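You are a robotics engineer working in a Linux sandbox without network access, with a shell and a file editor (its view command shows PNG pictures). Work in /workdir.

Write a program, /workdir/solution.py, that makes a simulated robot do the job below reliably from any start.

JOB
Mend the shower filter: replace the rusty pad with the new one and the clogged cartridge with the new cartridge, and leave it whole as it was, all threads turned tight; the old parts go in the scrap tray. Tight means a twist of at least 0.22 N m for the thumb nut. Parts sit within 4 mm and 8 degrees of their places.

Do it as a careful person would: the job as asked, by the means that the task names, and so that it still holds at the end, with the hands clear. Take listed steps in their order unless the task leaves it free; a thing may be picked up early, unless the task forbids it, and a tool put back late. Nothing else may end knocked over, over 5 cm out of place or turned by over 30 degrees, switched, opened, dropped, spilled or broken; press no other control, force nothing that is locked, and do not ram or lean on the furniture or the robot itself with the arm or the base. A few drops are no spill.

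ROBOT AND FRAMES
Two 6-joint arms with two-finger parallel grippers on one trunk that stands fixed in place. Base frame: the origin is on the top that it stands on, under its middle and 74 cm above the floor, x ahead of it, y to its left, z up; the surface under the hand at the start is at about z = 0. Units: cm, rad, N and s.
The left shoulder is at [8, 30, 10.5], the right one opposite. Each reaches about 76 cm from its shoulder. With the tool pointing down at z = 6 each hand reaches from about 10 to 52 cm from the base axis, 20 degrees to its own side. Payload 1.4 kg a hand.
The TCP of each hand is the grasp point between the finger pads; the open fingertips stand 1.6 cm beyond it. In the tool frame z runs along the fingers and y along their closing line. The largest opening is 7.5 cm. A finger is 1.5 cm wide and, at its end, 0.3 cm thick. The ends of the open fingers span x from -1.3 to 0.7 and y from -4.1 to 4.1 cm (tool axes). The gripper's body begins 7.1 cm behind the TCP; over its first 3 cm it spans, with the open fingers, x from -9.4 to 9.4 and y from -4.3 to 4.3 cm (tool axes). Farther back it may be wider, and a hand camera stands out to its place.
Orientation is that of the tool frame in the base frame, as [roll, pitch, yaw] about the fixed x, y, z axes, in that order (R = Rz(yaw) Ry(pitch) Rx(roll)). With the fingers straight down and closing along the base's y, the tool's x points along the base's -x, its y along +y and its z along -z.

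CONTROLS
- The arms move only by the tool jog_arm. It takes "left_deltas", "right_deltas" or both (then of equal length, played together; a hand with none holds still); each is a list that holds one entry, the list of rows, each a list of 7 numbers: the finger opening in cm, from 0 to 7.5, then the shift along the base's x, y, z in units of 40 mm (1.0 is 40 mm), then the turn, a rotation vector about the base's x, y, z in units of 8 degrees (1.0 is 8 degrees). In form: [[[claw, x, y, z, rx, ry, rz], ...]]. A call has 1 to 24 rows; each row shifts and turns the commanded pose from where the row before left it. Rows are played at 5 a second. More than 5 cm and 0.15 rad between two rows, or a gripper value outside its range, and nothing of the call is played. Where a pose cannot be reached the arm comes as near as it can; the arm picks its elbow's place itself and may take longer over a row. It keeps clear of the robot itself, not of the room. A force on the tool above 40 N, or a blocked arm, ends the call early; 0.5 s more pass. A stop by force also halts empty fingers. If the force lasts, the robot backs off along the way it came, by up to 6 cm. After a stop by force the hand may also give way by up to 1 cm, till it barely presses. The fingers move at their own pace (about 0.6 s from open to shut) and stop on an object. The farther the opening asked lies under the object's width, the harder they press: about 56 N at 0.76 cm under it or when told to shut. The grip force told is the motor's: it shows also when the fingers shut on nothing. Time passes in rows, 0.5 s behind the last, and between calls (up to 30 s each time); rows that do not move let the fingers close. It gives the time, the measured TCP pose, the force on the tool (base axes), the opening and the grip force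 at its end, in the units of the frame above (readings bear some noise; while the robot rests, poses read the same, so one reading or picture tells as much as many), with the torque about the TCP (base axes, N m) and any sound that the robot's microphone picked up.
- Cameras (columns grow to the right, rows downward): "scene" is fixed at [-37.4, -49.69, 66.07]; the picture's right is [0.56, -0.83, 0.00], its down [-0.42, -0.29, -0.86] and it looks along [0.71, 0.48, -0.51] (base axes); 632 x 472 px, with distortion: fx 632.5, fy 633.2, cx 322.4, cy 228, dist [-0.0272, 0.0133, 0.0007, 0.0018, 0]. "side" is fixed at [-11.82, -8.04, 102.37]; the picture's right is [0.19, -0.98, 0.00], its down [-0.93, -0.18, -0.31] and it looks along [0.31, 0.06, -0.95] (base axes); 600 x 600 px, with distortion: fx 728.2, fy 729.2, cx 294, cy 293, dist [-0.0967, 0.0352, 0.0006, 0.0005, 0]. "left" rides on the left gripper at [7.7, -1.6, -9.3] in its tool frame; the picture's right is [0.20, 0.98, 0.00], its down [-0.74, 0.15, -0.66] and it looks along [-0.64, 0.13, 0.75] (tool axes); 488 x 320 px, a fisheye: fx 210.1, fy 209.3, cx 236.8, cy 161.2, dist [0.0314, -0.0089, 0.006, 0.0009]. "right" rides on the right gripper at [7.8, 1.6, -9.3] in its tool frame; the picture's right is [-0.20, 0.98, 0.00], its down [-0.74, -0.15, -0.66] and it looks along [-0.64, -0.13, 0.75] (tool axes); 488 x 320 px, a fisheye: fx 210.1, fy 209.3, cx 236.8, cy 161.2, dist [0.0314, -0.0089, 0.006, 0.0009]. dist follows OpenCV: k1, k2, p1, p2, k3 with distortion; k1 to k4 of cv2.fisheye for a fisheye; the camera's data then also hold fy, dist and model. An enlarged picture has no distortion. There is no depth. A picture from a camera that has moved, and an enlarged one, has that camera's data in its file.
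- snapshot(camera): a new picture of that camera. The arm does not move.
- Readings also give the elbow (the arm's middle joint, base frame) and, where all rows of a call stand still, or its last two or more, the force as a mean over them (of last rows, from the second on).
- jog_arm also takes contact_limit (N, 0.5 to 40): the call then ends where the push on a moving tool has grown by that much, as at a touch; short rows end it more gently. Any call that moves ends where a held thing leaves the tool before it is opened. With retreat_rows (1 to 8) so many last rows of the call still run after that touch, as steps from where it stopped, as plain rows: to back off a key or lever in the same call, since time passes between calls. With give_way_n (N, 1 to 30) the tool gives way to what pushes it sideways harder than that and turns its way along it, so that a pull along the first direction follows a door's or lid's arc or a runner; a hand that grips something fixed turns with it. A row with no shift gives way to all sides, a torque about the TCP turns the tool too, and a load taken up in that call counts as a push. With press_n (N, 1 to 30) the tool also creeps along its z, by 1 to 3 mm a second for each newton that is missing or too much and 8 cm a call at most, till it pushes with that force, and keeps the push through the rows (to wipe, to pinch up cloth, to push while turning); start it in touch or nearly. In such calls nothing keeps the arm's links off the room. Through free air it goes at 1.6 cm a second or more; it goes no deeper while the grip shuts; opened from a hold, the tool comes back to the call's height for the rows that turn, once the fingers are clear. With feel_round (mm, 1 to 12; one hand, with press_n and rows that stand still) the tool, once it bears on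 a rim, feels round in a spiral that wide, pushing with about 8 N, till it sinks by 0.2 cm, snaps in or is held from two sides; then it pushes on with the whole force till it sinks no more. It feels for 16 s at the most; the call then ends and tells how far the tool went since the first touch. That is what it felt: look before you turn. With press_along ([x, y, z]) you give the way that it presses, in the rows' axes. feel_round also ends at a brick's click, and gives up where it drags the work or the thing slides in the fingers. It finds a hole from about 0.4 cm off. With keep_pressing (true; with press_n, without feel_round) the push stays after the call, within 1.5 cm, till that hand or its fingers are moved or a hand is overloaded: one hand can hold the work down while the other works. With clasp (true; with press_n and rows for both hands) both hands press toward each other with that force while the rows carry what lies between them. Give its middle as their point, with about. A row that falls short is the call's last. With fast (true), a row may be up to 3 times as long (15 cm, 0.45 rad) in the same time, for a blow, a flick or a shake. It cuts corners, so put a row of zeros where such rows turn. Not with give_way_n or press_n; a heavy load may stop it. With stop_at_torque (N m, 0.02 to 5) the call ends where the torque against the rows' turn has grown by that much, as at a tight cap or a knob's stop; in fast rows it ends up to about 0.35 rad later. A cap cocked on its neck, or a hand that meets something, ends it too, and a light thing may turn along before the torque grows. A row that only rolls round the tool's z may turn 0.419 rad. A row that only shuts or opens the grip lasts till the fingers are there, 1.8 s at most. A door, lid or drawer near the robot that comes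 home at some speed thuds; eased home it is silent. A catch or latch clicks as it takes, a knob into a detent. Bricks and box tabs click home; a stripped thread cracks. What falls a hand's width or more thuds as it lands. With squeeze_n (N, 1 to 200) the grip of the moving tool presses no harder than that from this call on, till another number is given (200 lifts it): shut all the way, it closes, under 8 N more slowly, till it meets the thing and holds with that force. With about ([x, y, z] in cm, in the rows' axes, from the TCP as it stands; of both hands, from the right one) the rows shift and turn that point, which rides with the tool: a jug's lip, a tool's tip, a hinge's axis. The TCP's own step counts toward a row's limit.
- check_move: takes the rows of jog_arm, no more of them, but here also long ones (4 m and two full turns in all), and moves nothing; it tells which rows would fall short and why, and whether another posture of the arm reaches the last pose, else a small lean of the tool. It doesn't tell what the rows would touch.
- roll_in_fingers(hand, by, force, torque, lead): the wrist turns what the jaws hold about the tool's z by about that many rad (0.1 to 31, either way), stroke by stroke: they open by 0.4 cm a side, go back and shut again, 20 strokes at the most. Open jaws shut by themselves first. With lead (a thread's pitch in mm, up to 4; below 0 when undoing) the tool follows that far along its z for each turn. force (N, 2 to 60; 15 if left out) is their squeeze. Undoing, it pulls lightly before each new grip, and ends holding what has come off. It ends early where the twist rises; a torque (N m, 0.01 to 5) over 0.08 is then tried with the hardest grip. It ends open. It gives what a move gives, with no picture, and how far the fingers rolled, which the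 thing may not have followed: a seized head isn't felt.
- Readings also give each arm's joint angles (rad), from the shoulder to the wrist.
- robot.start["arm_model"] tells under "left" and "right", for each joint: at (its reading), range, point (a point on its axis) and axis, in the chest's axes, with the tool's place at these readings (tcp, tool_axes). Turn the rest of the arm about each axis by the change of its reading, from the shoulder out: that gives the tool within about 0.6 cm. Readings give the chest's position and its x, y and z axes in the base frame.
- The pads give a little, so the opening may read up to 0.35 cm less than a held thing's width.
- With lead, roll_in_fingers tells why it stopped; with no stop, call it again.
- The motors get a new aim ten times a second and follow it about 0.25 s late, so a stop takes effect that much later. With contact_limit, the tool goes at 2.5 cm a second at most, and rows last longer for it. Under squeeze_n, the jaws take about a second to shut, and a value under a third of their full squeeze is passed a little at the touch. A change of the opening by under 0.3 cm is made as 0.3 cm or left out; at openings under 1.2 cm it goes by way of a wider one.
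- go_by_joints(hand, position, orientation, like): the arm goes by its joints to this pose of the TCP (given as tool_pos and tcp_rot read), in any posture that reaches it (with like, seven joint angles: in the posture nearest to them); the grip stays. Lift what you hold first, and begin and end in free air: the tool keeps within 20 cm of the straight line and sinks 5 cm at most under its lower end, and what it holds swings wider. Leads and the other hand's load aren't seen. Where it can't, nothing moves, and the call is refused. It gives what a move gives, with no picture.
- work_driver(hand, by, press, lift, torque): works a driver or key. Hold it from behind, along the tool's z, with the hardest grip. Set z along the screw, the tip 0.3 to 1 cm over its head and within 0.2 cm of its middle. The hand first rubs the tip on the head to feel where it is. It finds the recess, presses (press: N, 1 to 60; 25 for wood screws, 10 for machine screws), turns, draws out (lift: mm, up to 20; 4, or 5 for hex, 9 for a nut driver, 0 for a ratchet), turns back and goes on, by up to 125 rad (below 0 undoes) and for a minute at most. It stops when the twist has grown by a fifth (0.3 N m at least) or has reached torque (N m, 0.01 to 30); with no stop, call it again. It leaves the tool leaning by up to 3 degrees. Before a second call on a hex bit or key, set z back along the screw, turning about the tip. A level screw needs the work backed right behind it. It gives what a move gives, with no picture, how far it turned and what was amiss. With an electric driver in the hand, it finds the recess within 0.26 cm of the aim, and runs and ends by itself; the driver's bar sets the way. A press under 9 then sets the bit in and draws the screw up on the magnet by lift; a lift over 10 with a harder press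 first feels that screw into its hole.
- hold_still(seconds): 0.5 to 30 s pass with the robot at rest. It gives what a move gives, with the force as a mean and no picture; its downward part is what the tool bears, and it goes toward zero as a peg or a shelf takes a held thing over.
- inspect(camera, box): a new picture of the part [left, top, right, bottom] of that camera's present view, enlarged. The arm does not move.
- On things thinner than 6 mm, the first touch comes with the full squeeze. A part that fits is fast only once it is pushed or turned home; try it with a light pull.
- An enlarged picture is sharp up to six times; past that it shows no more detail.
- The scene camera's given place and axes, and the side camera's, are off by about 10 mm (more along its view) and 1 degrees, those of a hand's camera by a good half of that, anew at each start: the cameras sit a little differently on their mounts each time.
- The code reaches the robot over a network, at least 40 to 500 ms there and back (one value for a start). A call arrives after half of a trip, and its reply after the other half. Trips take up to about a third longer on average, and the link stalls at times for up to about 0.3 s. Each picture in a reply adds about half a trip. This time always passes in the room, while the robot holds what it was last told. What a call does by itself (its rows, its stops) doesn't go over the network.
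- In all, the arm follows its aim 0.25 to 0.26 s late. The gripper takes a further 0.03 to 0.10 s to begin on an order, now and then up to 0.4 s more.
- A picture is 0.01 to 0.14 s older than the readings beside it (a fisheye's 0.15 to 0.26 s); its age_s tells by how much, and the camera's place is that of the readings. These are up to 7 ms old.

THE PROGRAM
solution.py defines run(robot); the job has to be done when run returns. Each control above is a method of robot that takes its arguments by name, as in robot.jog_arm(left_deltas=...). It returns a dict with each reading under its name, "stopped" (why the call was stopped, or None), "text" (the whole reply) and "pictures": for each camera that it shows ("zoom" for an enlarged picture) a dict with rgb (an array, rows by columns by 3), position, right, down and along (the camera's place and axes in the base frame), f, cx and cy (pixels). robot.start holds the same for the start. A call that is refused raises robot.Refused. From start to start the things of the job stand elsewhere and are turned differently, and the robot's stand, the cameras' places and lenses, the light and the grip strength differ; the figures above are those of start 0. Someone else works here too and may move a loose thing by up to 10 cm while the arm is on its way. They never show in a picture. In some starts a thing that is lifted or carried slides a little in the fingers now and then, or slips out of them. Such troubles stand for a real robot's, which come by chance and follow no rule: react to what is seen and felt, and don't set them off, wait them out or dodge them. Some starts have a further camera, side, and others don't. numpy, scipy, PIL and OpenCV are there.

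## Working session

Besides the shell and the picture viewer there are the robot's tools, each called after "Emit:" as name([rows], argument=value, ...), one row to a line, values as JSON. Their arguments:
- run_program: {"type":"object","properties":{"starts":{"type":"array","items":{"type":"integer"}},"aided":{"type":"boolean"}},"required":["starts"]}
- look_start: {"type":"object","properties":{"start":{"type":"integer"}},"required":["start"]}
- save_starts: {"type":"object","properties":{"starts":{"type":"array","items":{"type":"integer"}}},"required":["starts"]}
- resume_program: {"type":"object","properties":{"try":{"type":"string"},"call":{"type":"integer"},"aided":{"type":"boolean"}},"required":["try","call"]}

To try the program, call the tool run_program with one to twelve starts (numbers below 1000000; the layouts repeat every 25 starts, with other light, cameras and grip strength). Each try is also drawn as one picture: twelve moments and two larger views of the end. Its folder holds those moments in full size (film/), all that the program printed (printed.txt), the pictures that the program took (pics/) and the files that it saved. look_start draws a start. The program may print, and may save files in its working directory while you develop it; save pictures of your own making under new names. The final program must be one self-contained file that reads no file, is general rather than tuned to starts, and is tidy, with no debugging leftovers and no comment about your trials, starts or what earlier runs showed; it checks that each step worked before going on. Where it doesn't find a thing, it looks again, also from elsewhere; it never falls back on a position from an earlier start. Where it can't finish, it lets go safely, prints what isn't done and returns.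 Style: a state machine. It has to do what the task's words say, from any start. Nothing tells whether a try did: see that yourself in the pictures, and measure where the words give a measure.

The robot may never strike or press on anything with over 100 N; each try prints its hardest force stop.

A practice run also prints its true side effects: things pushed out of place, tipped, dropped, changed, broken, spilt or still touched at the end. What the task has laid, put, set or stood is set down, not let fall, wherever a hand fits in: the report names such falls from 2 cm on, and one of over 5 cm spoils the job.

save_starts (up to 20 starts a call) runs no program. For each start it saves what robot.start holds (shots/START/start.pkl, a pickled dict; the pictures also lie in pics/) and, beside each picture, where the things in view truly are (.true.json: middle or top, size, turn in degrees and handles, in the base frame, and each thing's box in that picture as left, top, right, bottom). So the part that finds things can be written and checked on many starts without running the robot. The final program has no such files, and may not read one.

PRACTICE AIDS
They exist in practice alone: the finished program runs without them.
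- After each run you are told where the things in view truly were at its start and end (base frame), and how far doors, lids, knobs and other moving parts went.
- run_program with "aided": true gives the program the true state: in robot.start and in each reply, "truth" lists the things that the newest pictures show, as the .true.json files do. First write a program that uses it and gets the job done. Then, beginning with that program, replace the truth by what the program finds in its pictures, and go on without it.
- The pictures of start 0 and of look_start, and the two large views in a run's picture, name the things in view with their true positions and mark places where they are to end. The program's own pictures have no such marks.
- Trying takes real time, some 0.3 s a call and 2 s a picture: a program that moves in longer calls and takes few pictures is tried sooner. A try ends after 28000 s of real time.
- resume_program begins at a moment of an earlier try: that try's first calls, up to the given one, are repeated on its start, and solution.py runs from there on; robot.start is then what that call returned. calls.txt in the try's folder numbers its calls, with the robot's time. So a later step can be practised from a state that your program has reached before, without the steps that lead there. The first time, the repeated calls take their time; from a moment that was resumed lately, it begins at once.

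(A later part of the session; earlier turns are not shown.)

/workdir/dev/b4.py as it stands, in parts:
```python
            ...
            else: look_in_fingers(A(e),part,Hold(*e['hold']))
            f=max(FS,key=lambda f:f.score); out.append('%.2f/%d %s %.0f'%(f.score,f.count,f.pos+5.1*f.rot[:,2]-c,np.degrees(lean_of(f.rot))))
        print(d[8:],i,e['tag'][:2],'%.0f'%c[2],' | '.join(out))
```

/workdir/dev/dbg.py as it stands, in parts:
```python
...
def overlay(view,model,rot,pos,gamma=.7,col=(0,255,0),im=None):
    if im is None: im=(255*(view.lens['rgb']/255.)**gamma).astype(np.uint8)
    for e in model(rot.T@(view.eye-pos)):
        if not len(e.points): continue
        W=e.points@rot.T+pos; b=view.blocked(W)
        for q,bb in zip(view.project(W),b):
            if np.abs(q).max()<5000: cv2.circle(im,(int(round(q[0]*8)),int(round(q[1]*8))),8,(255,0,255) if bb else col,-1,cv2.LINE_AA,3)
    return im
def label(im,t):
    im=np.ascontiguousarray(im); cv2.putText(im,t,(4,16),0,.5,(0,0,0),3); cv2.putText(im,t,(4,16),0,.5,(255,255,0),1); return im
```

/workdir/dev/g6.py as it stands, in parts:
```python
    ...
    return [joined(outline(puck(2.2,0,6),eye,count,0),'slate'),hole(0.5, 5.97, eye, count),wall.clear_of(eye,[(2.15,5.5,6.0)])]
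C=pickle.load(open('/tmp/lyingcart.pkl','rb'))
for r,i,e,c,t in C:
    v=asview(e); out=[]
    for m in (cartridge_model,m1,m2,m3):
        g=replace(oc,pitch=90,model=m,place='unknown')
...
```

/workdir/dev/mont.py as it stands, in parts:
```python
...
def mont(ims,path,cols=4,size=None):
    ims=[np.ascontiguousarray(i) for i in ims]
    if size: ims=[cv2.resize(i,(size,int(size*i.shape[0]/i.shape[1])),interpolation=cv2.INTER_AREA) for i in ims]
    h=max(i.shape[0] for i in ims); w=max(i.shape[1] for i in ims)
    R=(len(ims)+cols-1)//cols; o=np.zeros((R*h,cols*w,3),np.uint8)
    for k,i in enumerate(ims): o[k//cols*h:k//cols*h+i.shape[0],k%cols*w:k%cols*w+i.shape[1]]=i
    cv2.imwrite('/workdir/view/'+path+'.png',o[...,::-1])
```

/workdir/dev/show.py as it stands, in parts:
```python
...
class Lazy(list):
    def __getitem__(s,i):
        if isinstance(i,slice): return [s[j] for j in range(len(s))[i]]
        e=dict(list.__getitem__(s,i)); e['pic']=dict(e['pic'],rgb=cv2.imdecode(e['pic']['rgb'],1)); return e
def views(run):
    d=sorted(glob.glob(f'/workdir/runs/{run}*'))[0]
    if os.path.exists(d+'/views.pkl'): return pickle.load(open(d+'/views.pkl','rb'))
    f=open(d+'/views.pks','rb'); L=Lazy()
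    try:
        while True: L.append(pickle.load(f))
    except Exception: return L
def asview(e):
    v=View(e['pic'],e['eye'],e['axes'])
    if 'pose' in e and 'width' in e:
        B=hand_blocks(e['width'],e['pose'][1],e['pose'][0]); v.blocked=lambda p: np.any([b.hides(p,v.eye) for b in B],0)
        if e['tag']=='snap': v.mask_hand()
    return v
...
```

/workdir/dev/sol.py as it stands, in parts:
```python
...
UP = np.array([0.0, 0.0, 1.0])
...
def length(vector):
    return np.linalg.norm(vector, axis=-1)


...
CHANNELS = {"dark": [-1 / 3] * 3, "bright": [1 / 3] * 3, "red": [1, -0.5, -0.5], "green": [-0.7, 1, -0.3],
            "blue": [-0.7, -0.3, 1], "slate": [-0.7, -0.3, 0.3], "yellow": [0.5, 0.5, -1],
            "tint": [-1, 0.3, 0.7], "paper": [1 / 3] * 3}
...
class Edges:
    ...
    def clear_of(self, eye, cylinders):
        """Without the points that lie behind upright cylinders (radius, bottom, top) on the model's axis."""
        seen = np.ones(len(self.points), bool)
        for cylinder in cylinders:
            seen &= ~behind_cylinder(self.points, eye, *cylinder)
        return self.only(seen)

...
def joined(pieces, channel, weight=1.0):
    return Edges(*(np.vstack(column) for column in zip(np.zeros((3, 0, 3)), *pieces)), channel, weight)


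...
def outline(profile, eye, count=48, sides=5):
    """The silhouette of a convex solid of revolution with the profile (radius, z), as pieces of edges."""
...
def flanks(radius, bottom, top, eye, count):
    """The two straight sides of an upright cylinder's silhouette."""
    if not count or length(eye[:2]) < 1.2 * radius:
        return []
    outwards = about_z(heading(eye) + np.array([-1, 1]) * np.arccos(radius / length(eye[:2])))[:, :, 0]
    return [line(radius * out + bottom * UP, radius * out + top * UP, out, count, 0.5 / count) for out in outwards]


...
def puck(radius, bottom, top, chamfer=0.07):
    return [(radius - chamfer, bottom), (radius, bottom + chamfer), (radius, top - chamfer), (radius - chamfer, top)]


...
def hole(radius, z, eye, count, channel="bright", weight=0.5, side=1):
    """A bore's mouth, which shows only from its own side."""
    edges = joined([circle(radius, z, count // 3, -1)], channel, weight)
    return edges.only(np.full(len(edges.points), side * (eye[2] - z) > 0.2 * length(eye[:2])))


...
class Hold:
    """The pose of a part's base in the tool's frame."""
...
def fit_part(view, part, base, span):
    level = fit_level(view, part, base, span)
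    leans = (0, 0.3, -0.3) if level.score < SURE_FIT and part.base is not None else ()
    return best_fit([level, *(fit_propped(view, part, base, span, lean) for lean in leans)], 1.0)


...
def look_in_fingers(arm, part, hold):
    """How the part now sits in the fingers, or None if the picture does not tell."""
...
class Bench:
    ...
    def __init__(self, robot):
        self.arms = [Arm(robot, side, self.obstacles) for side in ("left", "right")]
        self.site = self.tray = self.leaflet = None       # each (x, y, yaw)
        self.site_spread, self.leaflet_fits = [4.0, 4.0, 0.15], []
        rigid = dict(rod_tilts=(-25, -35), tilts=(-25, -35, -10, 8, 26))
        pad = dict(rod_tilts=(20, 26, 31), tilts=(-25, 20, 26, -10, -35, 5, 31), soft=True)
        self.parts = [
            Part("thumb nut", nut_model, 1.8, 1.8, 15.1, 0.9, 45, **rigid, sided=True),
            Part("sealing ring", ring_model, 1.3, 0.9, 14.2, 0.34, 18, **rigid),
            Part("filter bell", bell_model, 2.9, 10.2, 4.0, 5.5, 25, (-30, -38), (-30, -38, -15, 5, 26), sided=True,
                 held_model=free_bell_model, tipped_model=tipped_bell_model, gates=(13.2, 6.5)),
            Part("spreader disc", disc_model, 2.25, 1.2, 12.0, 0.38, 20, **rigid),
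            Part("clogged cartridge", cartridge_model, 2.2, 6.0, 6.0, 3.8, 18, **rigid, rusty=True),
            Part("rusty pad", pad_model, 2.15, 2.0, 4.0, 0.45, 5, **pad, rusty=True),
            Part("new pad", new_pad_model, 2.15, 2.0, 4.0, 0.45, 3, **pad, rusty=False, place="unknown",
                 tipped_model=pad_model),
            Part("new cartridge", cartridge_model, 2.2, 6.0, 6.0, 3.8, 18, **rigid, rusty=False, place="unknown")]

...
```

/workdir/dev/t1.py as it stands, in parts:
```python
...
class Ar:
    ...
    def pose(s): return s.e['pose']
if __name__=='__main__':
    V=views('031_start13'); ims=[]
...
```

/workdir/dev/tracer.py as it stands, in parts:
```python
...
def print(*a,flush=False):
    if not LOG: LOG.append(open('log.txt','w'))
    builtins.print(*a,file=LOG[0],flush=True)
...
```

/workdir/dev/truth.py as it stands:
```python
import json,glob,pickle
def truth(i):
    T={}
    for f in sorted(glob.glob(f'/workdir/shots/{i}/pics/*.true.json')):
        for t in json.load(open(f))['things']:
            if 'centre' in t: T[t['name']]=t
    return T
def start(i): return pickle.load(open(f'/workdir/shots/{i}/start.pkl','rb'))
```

```bash
cd /workdir/dev; ls /workdir/runs | awk -F_ '{print $1}' | uniq -c | tail -12; cat > g7.py <<'EOF'
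from t1 import *
import sol
sol.CHANNELS['rust']=[1,0,-1]
def m1(eye,count=48):
    foot = joined(outline(puck(2.2, 0, 0.5), eye, count, 1), "slate")
    return [joined(outline(puck(2.2, 5.5, 6.0), eye, count, 1), "slate"), hole(0.5, 5.97, eye, count),
            foot.clear_of(eye, [(2.05, 0.5, 5.5), (2.25, 5.5, 6.0)]), joined(flanks(2.05,0.6,5.4,eye,count//4),'rust').clear_of(eye,[(2.25,5.5,6.0)])]
ims=[]
for d in sorted(glob.glob('/workdir/runs/039_*')):
    r=d.split('/')[-1]
    try: V=views(r)
    except Exception: continue
    k=0
    for i in range(len(V)):
        tag=list.__getitem__(V,i)['tag']
        if 'clogged' not in tag: continue
        e=V[i]; out=[]; t=e['truth']['clogged cartridge']; k+=1
        if k>7: break
        for m in (cartridge_model,m1):
            if tag.startswith('at'):
                p=replace(oc,model=m,pitch=e['pitch'],yaw=e['yaw'],base=e['base'],place='table'); f=fit_part(asview(e),p,e['base'],e['span'])
                out.append('%.2f/%d %s'%(f.score,f.count,f.pos+p.top/2*UP-t['centre']))
                if m is m1 and f.score>.5 and e['pitch'] and len(ims)<8: ims.append(label(overlay(asview(e),p.edges,f.rot,f.pos),'%s %d'%(r[-3:],i)))
            else:
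                F=[]; fe=sol.fit_edges
                def spy(*a,**k): f=fe(*a,**k); F.append(f); return f
                sol.fit_edges=spy; p=replace(oc,model=m,place='hand'); h=look_in_fingers(Ar(e),p,Hold(*e['hold'])); sol.fit_edges=fe
                out.append('%.2f %s'%(max(f.score for f in F),None if h is None else h.pos))
        print(r[-3:],i,tag[:2],e.get('pitch'),'tilt',t['tilt'],' | '.join(out))
mont(ims,'a',4,320)
EOF
python3 g7.py
```

```text
      1 028
      6 029
     12 030
      1 031
      1 032
      1 033
      1 034
     12 035
     12 036
      1 037
      2 038
     12 039
204 198 in None tilt 0 0.73 [ 1.69 -0.08  4.98] | 0.69 [ 1.69 -0.08  4.96]
204 201 in None tilt 0 0.74 [ 1.7  -0.09  4.95] | 0.74 [ 1.7  -0.08  4.95]
204 202 at 0 tilt 0 0.89/90 [ 4.2  18.5  -5.64] | 0.66/110 [ 4.19 18.51 -5.63]
205 76 in None tilt 0 0.73 [1.78 0.06 5.03] | 0.73 [1.79 0.06 5.  ]
205 78 at 90 tilt 0 0.20/94 [17.79  0.88 -6.74] | 0.15/113 [18.38  0.88 -6.75]
205 79 at 90 tilt 0 0.13/97 [17.73  5.3  -6.7 ] | 0.15/119 [16.05  5.26 -6.66]
205 80 at 90 tilt 0 0.14/97 [-8.28 16.34 -6.84] | 0.17/119 [-7.46 14.82 -6.77]
205 82 at 90 tilt 0 0.19/94 [14.08  6.24 -6.8 ] | 0.15/114 [13.12  5.88 -6.69]
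205 83 at 90 tilt 0 0.20/94 [-3.99  9.72 -6.9 ] | 0.19/116 [-3.73  9.09 -7.15]
205 84 at 90 tilt 0 0.15/97 [15.56  4.76 -6.97] | 0.13/119 [15.71  5.04 -7.02]
206 54 in None tilt 0 0.70 [ 2.21 -0.05  4.6 ] | 0.59 [ 2.21 -0.05  4.58]
206 57 in None tilt 1 0.73 [ 2.23 -0.04  4.57] | 0.69 [ 2.22 -0.04  4.57]
206 58 at 0 tilt 0 0.85/93 [ 1.18 -0.72  0.21] | 0.70/115 [ 1.18 -0.72  0.21]
208 67 in None tilt 1 0.81 [ 1.37 -0.05  4.97] | 0.66 [ 1.38 -0.04  4.97]
208 76 at 90 tilt 90 0.23/96 [-15.61   1.34  -0.27] | 0.15/117 [-15.46   0.8   -0.11]
208 77 at 90 tilt 90 0.11/93 [-13.22  -1.75   0.02] | 0.16/121 [-13.14  -1.64   0.09]
208 78 at 90 tilt 90 0.20/97 [-18.46   1.9   -0.  ] | 0.14/117 [-18.45   1.81   0.04]
208 81 at 90 tilt 90 0.15/93 [-13.73   1.31  -0.27] | 0.15/117 [-13.77   1.02   0.03]
208 82 at 90 tilt 90 0.16/95 [-11.47  -0.16  -0.03] | 0.12/117 [-13.25  -1.42  -0.03]
208 87 at 90 tilt 90 0.24/92 [-16.63 -11.47  -0.11] | 0.17/113 [-16.65 -11.53  -0.17]
209 54 in None tilt 0 0.74 [ 1.49 -0.03  4.87] | 0.70 [ 1.51 -0.03  4.86]
209 59 at 90 tilt 90 0.13/93 [ 0.24 10.43  0.29] | 0.11/111 [ 0.29 10.39  0.29]
209 60 at 90 tilt 90 0.12/92 [ 2.63 10.24  0.25] | 0.13/110 [ 2.6  10.11  0.17]
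209 61 at 90 tilt 90 0.16/95 [-2.8 -2.1  0. ] | 0.19/119 [-3.06 -1.97  0.1 ]
209 64 at 90 tilt 90 0.15/94 [-3.2  -0.66 -0.18] | 0.13/114 [-2.88 -1.09  0.02]
209 67 at 90 tilt 90 0.20/94 [  0.62 -26.62   0.01] | 0.21/114 [  0.64 -26.64  -0.01]
209 68 at 90 tilt 90 0.20/97 [-3.33 -0.86  0.1 ] | 0.29/119 [-3.07 -0.84  0.06]
210 129 in None tilt 1 0.74 [ 1.7  -0.05  5.03] | 0.70 [ 1.7  -0.04  5.02]
210 132 at 90 tilt 90 0.15/94 [  9.44 -11.79  -0.19] | 0.22/112 [  9.43 -11.76  -0.17]
210 139 at 90 tilt 90 0.12/80 [10.73  7.64 -0.15] | 0.12/104 [ 9.74  7.6  -0.16]
210 142 at 90 tilt 90 0.23/93 [ 15.59 -32.19   0.02] | 0.10/115 [ 13.82 -32.66  -0.11]
210 143 at 90 tilt 90 0.16/92 [ 16.15 -34.53  -0.02] | 0.11/116 [ 15.5  -34.55  -0.23]
210 148 at 90 tilt 90 0.16/92 [ 11.47 -43.28   0.16] | 0.16/108 [ 11.42 -43.11   0.11]
210 149 at 90 tilt 90 0.13/97 [ 14.54 -42.09   0.12] | 0.16/117 [ 14.36 -41.44   0.08]Traceback (most recent call last):
  File "/workdir/dev/g7.py", line 30, in <module>
    mont(ims,'a',4,320)
    ~~~~^^^^^^^^^^^^^^^
  File "/workdir/dev/mont.py", line 5, in mont
    h=max(i.shape[0] for i in ims); w=max(i.shape[1] for i in ims)
ValueError: max() iterable argument is empty
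```

View /workdir/view/a.png

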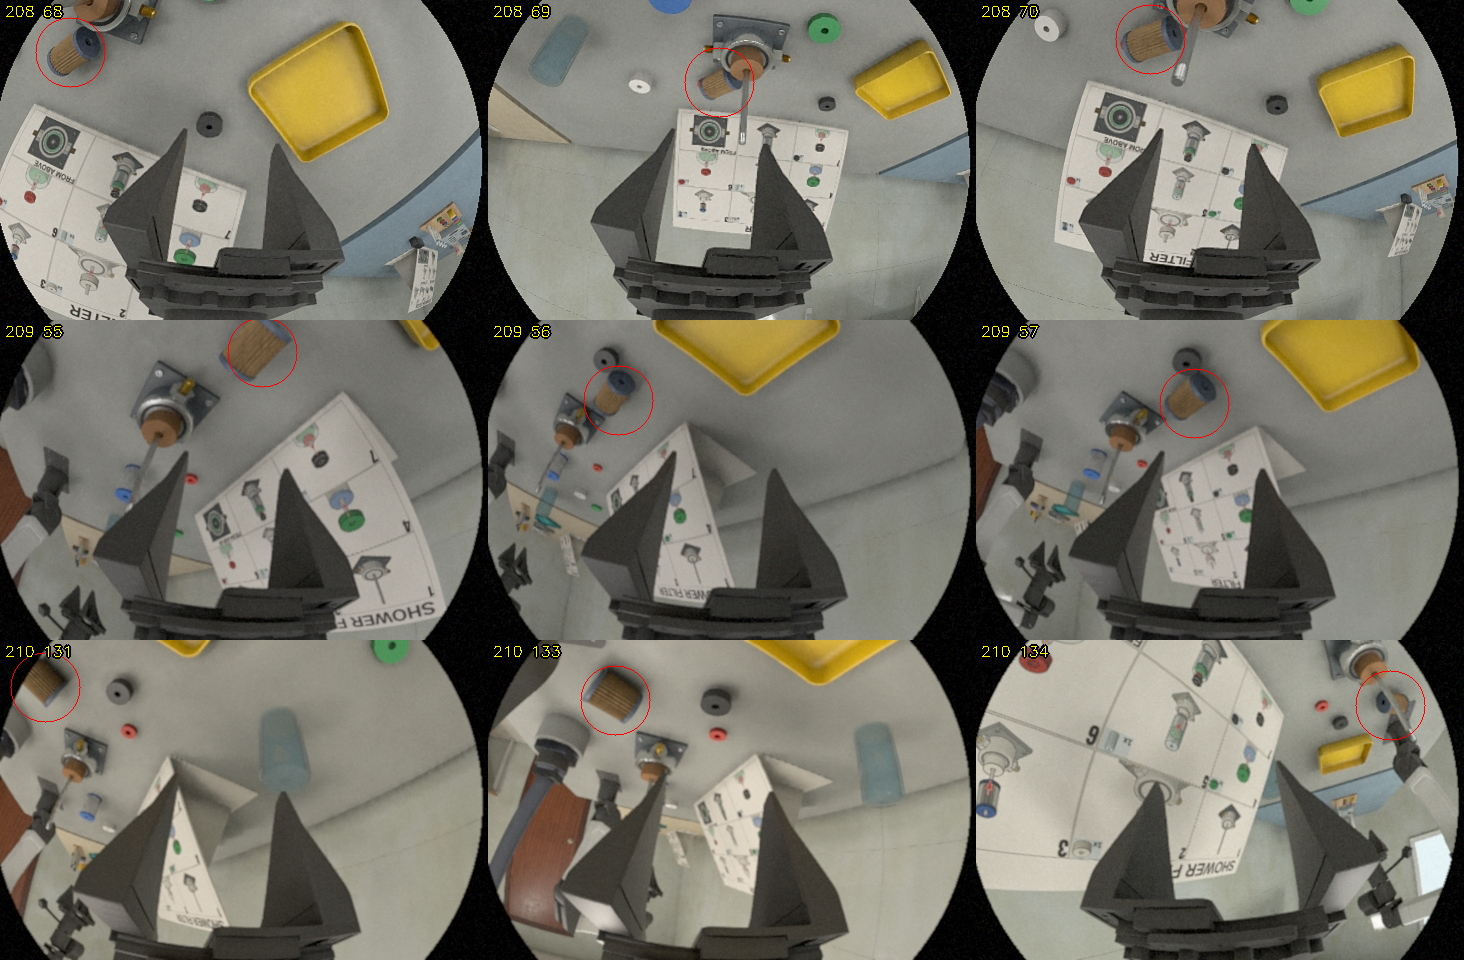

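```bash
cd /workdir/dev; cat > g7.py <<'EOF'
from t1 import *
import sol
sol.CHANNELS['rust']=[1,0,-1]
def mk(cap,wall):
  def m1(eye,count=48):
    foot = joined(outline(puck(2.2, 0, 0.5), eye, count, 1), cap)
    return [joined(outline(puck(2.2, 5.5, 6.0), eye, count, 1), cap), hole(0.5, 5.97, eye, count),
            foot.clear_of(eye, [(2.05, 0.5, 5.5), (2.25, 5.5, 6.0)]), joined(flanks(2.05,0.6,5.4,eye,count//4),wall).clear_of(eye,[(2.25,5.5,6.0)])]
  return m1
sol.CHANNELS['brown']=[.6,-.8,-.3]
MS=[cartridge_model,mk('slate','rust'),mk('slate','any'),mk('slate','brown')]
if __name__=='__main__':
  ims=[]
  for d in sorted(glob.glob('/workdir/runs/03[569]_*')):
    r=d.split('/')[-1]
    try: V=views(r)
    except Exception: continue
    k=0
    for i in range(len(V)):
        e=list.__getitem__(V,i); tag=e['tag']
        if 'at clogged' not in tag: continue
        t=e['truth']['clogged cartridge']
        if length((e['base']-t['centre'])[:2])>4.5 or (t['tilt']>45)!=(abs(e['pitch'])==90): continue
        e=V[i]; out=[]; k+=1
        if k>6: break
        for m in MS:
                p=replace(oc,model=m,pitch=e['pitch'],yaw=e['yaw'],base=e['base'],place='table'); f=fit_part(asview(e),p,e['base'],e['span'])
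                out.append('%.2f/%d %s'%(f.score,f.count,(f.pos+p.top/2*UP-t['centre'])[:2]))
                if m is MS[3] and e['pitch'] and len(ims)<12: ims.append(label(overlay(asview(e),p.edges,f.rot,f.pos),'%s %d'%(r[-3:],i)))
        print(r[-3:],i,e.get('pitch'),'tilt',t['tilt'],' | '.join(out))
  mont(ims,'a',4,300)
EOF
python3 g7.py; sed -i 's/^C=pickle/from g7 import MS\nC=pickle/; s/for m in (cartridge_model,m1,m2,m3)/for m in MS/' g6.py; python3 g6.py | awk 'NR%2==1'
```

```text
t47 51 0 tilt 0 0.85/93 [-0.    0.24] | 0.63/113 [-0.    0.24] | 0.63/113 [-0.01  0.24] | 0.63/113 [-0.01  0.24]
206 58 0 tilt 0 0.85/93 [ 1.18 -0.72] | 0.70/115 [ 1.18 -0.72] | 0.76/115 [ 1.16 -0.71] | 0.70/115 [ 1.17 -0.71]
208 222 90 tilt 90 0.16/92 [0.98 2.37] | 0.16/112 [0.89 2.02] | 0.21/113 [1.33 1.53] | 0.18/112 [0.69 2.19]
208 263 90 tilt 90 0.17/92 [1.32 1.52] | 0.20/112 [0.71 2.25] | 0.19/112 [0.83 2.07] | 0.16/113 [1.27 1.6 ]
208 310 90 tilt 90 0.16/94 [1.22 1.56] | 0.17/112 [1.25 1.52] | 0.20/112 [0.97 2.09] | 0.14/112 [0.9  1.97]
208 355 90 tilt 90 0.13/92 [1.09 3.44] | 0.12/114 [1.05 3.16] | 0.15/119 [1.11 2.84] | 0.12/119 [1.15 3.04]
208 400 90 tilt 90 0.18/92 [1.25 1.63] | 0.17/112 [1.3  1.58] | 0.21/112 [0.9  1.94] | 0.15/112 [0.8  2.18]
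208 445 90 tilt 90 0.17/92 [0.82 2.35] | 0.18/114 [1.12 1.82] | 0.20/112 [1.03 1.88] | 0.18/114 [1.13 1.81]
209 61 90 tilt 90 0.16/95 [-2.8 -2.1] | 0.19/119 [-3.06 -1.97] | 0.21/117 [-2.9  -2.32] | 0.19/117 [-2.9  -2.32]
209 64 90 tilt 90 0.15/94 [-3.2  -0.66] | 0.13/114 [-2.88 -1.09] | 0.17/114 [-2.91 -1.05] | 0.15/114 [-3.08 -0.82]
209 68 90 tilt 90 0.20/97 [-3.33 -0.86] | 0.29/119 [-3.07 -0.84] | 0.32/117 [-3.26 -0.95] | 0.22/117 [-3.15 -0.71]
209 105 90 tilt 90 0.31/94 [ 0.1  -0.12] | 0.30/110 [ 0.25 -0.67] | 0.30/110 [ 0.28 -0.55] | 0.29/110 [ 0.27 -0.69]
209 106 90 tilt 90 0.35/92 [-2.12 -0.47] | 0.38/106 [-2.04  0.3 ] | 0.40/109 [-2.27  0.09] | 0.35/110 [-2.26  0.04]
209 112 90 tilt 90 0.15/97 [-3.62 -1.06] | 0.21/117 [-3.71 -1.1 ] | 0.27/117 [-3.53 -0.62] | 0.24/117 [-3.71 -1.15]
210 180 90 tilt 90 0.13/95 [-1.33 -2.01] | 0.29/103 [-0.18 -0.14] | 0.35/103 [-0.33 -1.29] | 0.30/103 [-0.26 -1.04]
210 219 90 tilt 90 0.27/92 [4.11 0.55] | 0.20/112 [4.05 0.7 ] | 0.21/115 [4.12 0.41] | 0.21/112 [4.04 0.74]
210 225 90 tilt 90 0.80/95 [-0.41 -0.01] | 0.68/117 [-0.4  -0.15] | 0.68/117 [-0.4  -0.14] | 0.62/117 [-0.4 -0.1]
210 226 -90 tilt 90 0.86/91 [-0.67  0.1 ] | 0.75/107 [-0.62  0.17] | 0.76/107 [-0.63  0.17] | 0.72/107 [-0.63  0.17]
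210 227 -90 tilt 90 0.84/75 [-0.54  0.39] | 0.65/75 [-0.55  0.41] | 0.65/75 [-0.55  0.41] | 0.65/75 [-0.55  0.41]
208 68 d31 0.41  0.34* | 0.68* 0.41  | 0.66* 0.57  | 0.67* 0.46 
208 70 d27 0.36* 0.36  | 0.65* 0.33  | 0.63* 0.42  | 0.63* 0.39 
208 83 d50 0.34* 0.30* | 0.46* 0.38  | 0.48* 0.44  | 0.47* 0.42 
208 89 d44 0.39  0.38  | 0.60* 0.58  | 0.60* 0.56  | 0.60* 0.57 
208 95 d46 0.38  0.33  | 0.61* 0.46  | 0.60* 0.53  | 0.60* 0.50 
208 101 d38 0.42  0.39* | 0.70* 0.53  | 0.69* 0.55  | 0.69* 0.50 
208 108 d37 0.39* 0.36  | 0.59* 0.51  | 0.60* 0.54  | 0.60* 0.48 
209 55 d22 0.39  0.31  | 0.48* 0.43  | 0.55  0.55  | 0.51  0.47 
209 57 d30 0.38  0.33* | 0.55* 0.46  | 0.59  0.57  | 0.55* 0.53 
209 62 d35 0.39  0.37* | 0.52* 0.47  | 0.60* 0.50  | 0.58* 0.47 
209 65 d52 0.51  0.44  | 0.55  0.50  | 0.69  0.59  | 0.63  0.55 
209 76 d31 0.39  0.33  | 0.60* 0.45  | 0.60  0.58  | 0.58* 0.50 
209 86 d31 0.41* 0.32  | 0.49* 0.31  | 0.51* 0.39  | 0.50* 0.36 
209 97 d29 0.42  0.40* | 0.63* 0.44  | 0.60  0.61* | 0.61* 0.51 
210 131 d35 0.42  0.37  | 0.48  0.47  | 0.62  0.59  | 0.59  0.56 
210 134 d49 0.42  0.42* | 0.58* 0.50  | 0.62* 0.58  | 0.56* 0.57 
210 137 d48 0.44  0.37* | 0.49* 0.47  | 0.54  0.53* | 0.52  0.52*
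210 162 d44 0.38* 0.34* | 0.50* 0.38  | 0.51* 0.48  | 0.52* 0.45 
210 176 d36 0.41  0.38  | 0.56  0.55* | 0.57  0.55* | 0.56  0.55*
210 192 d27 0.35  0.33  | 0.45  0.42  | 0.58  0.52  | 0.47  0.50 
210 218 d45 0.51  0.48  | 0.56* 0.51  | 0.61  0.59* | 0.55* 0.55 
```

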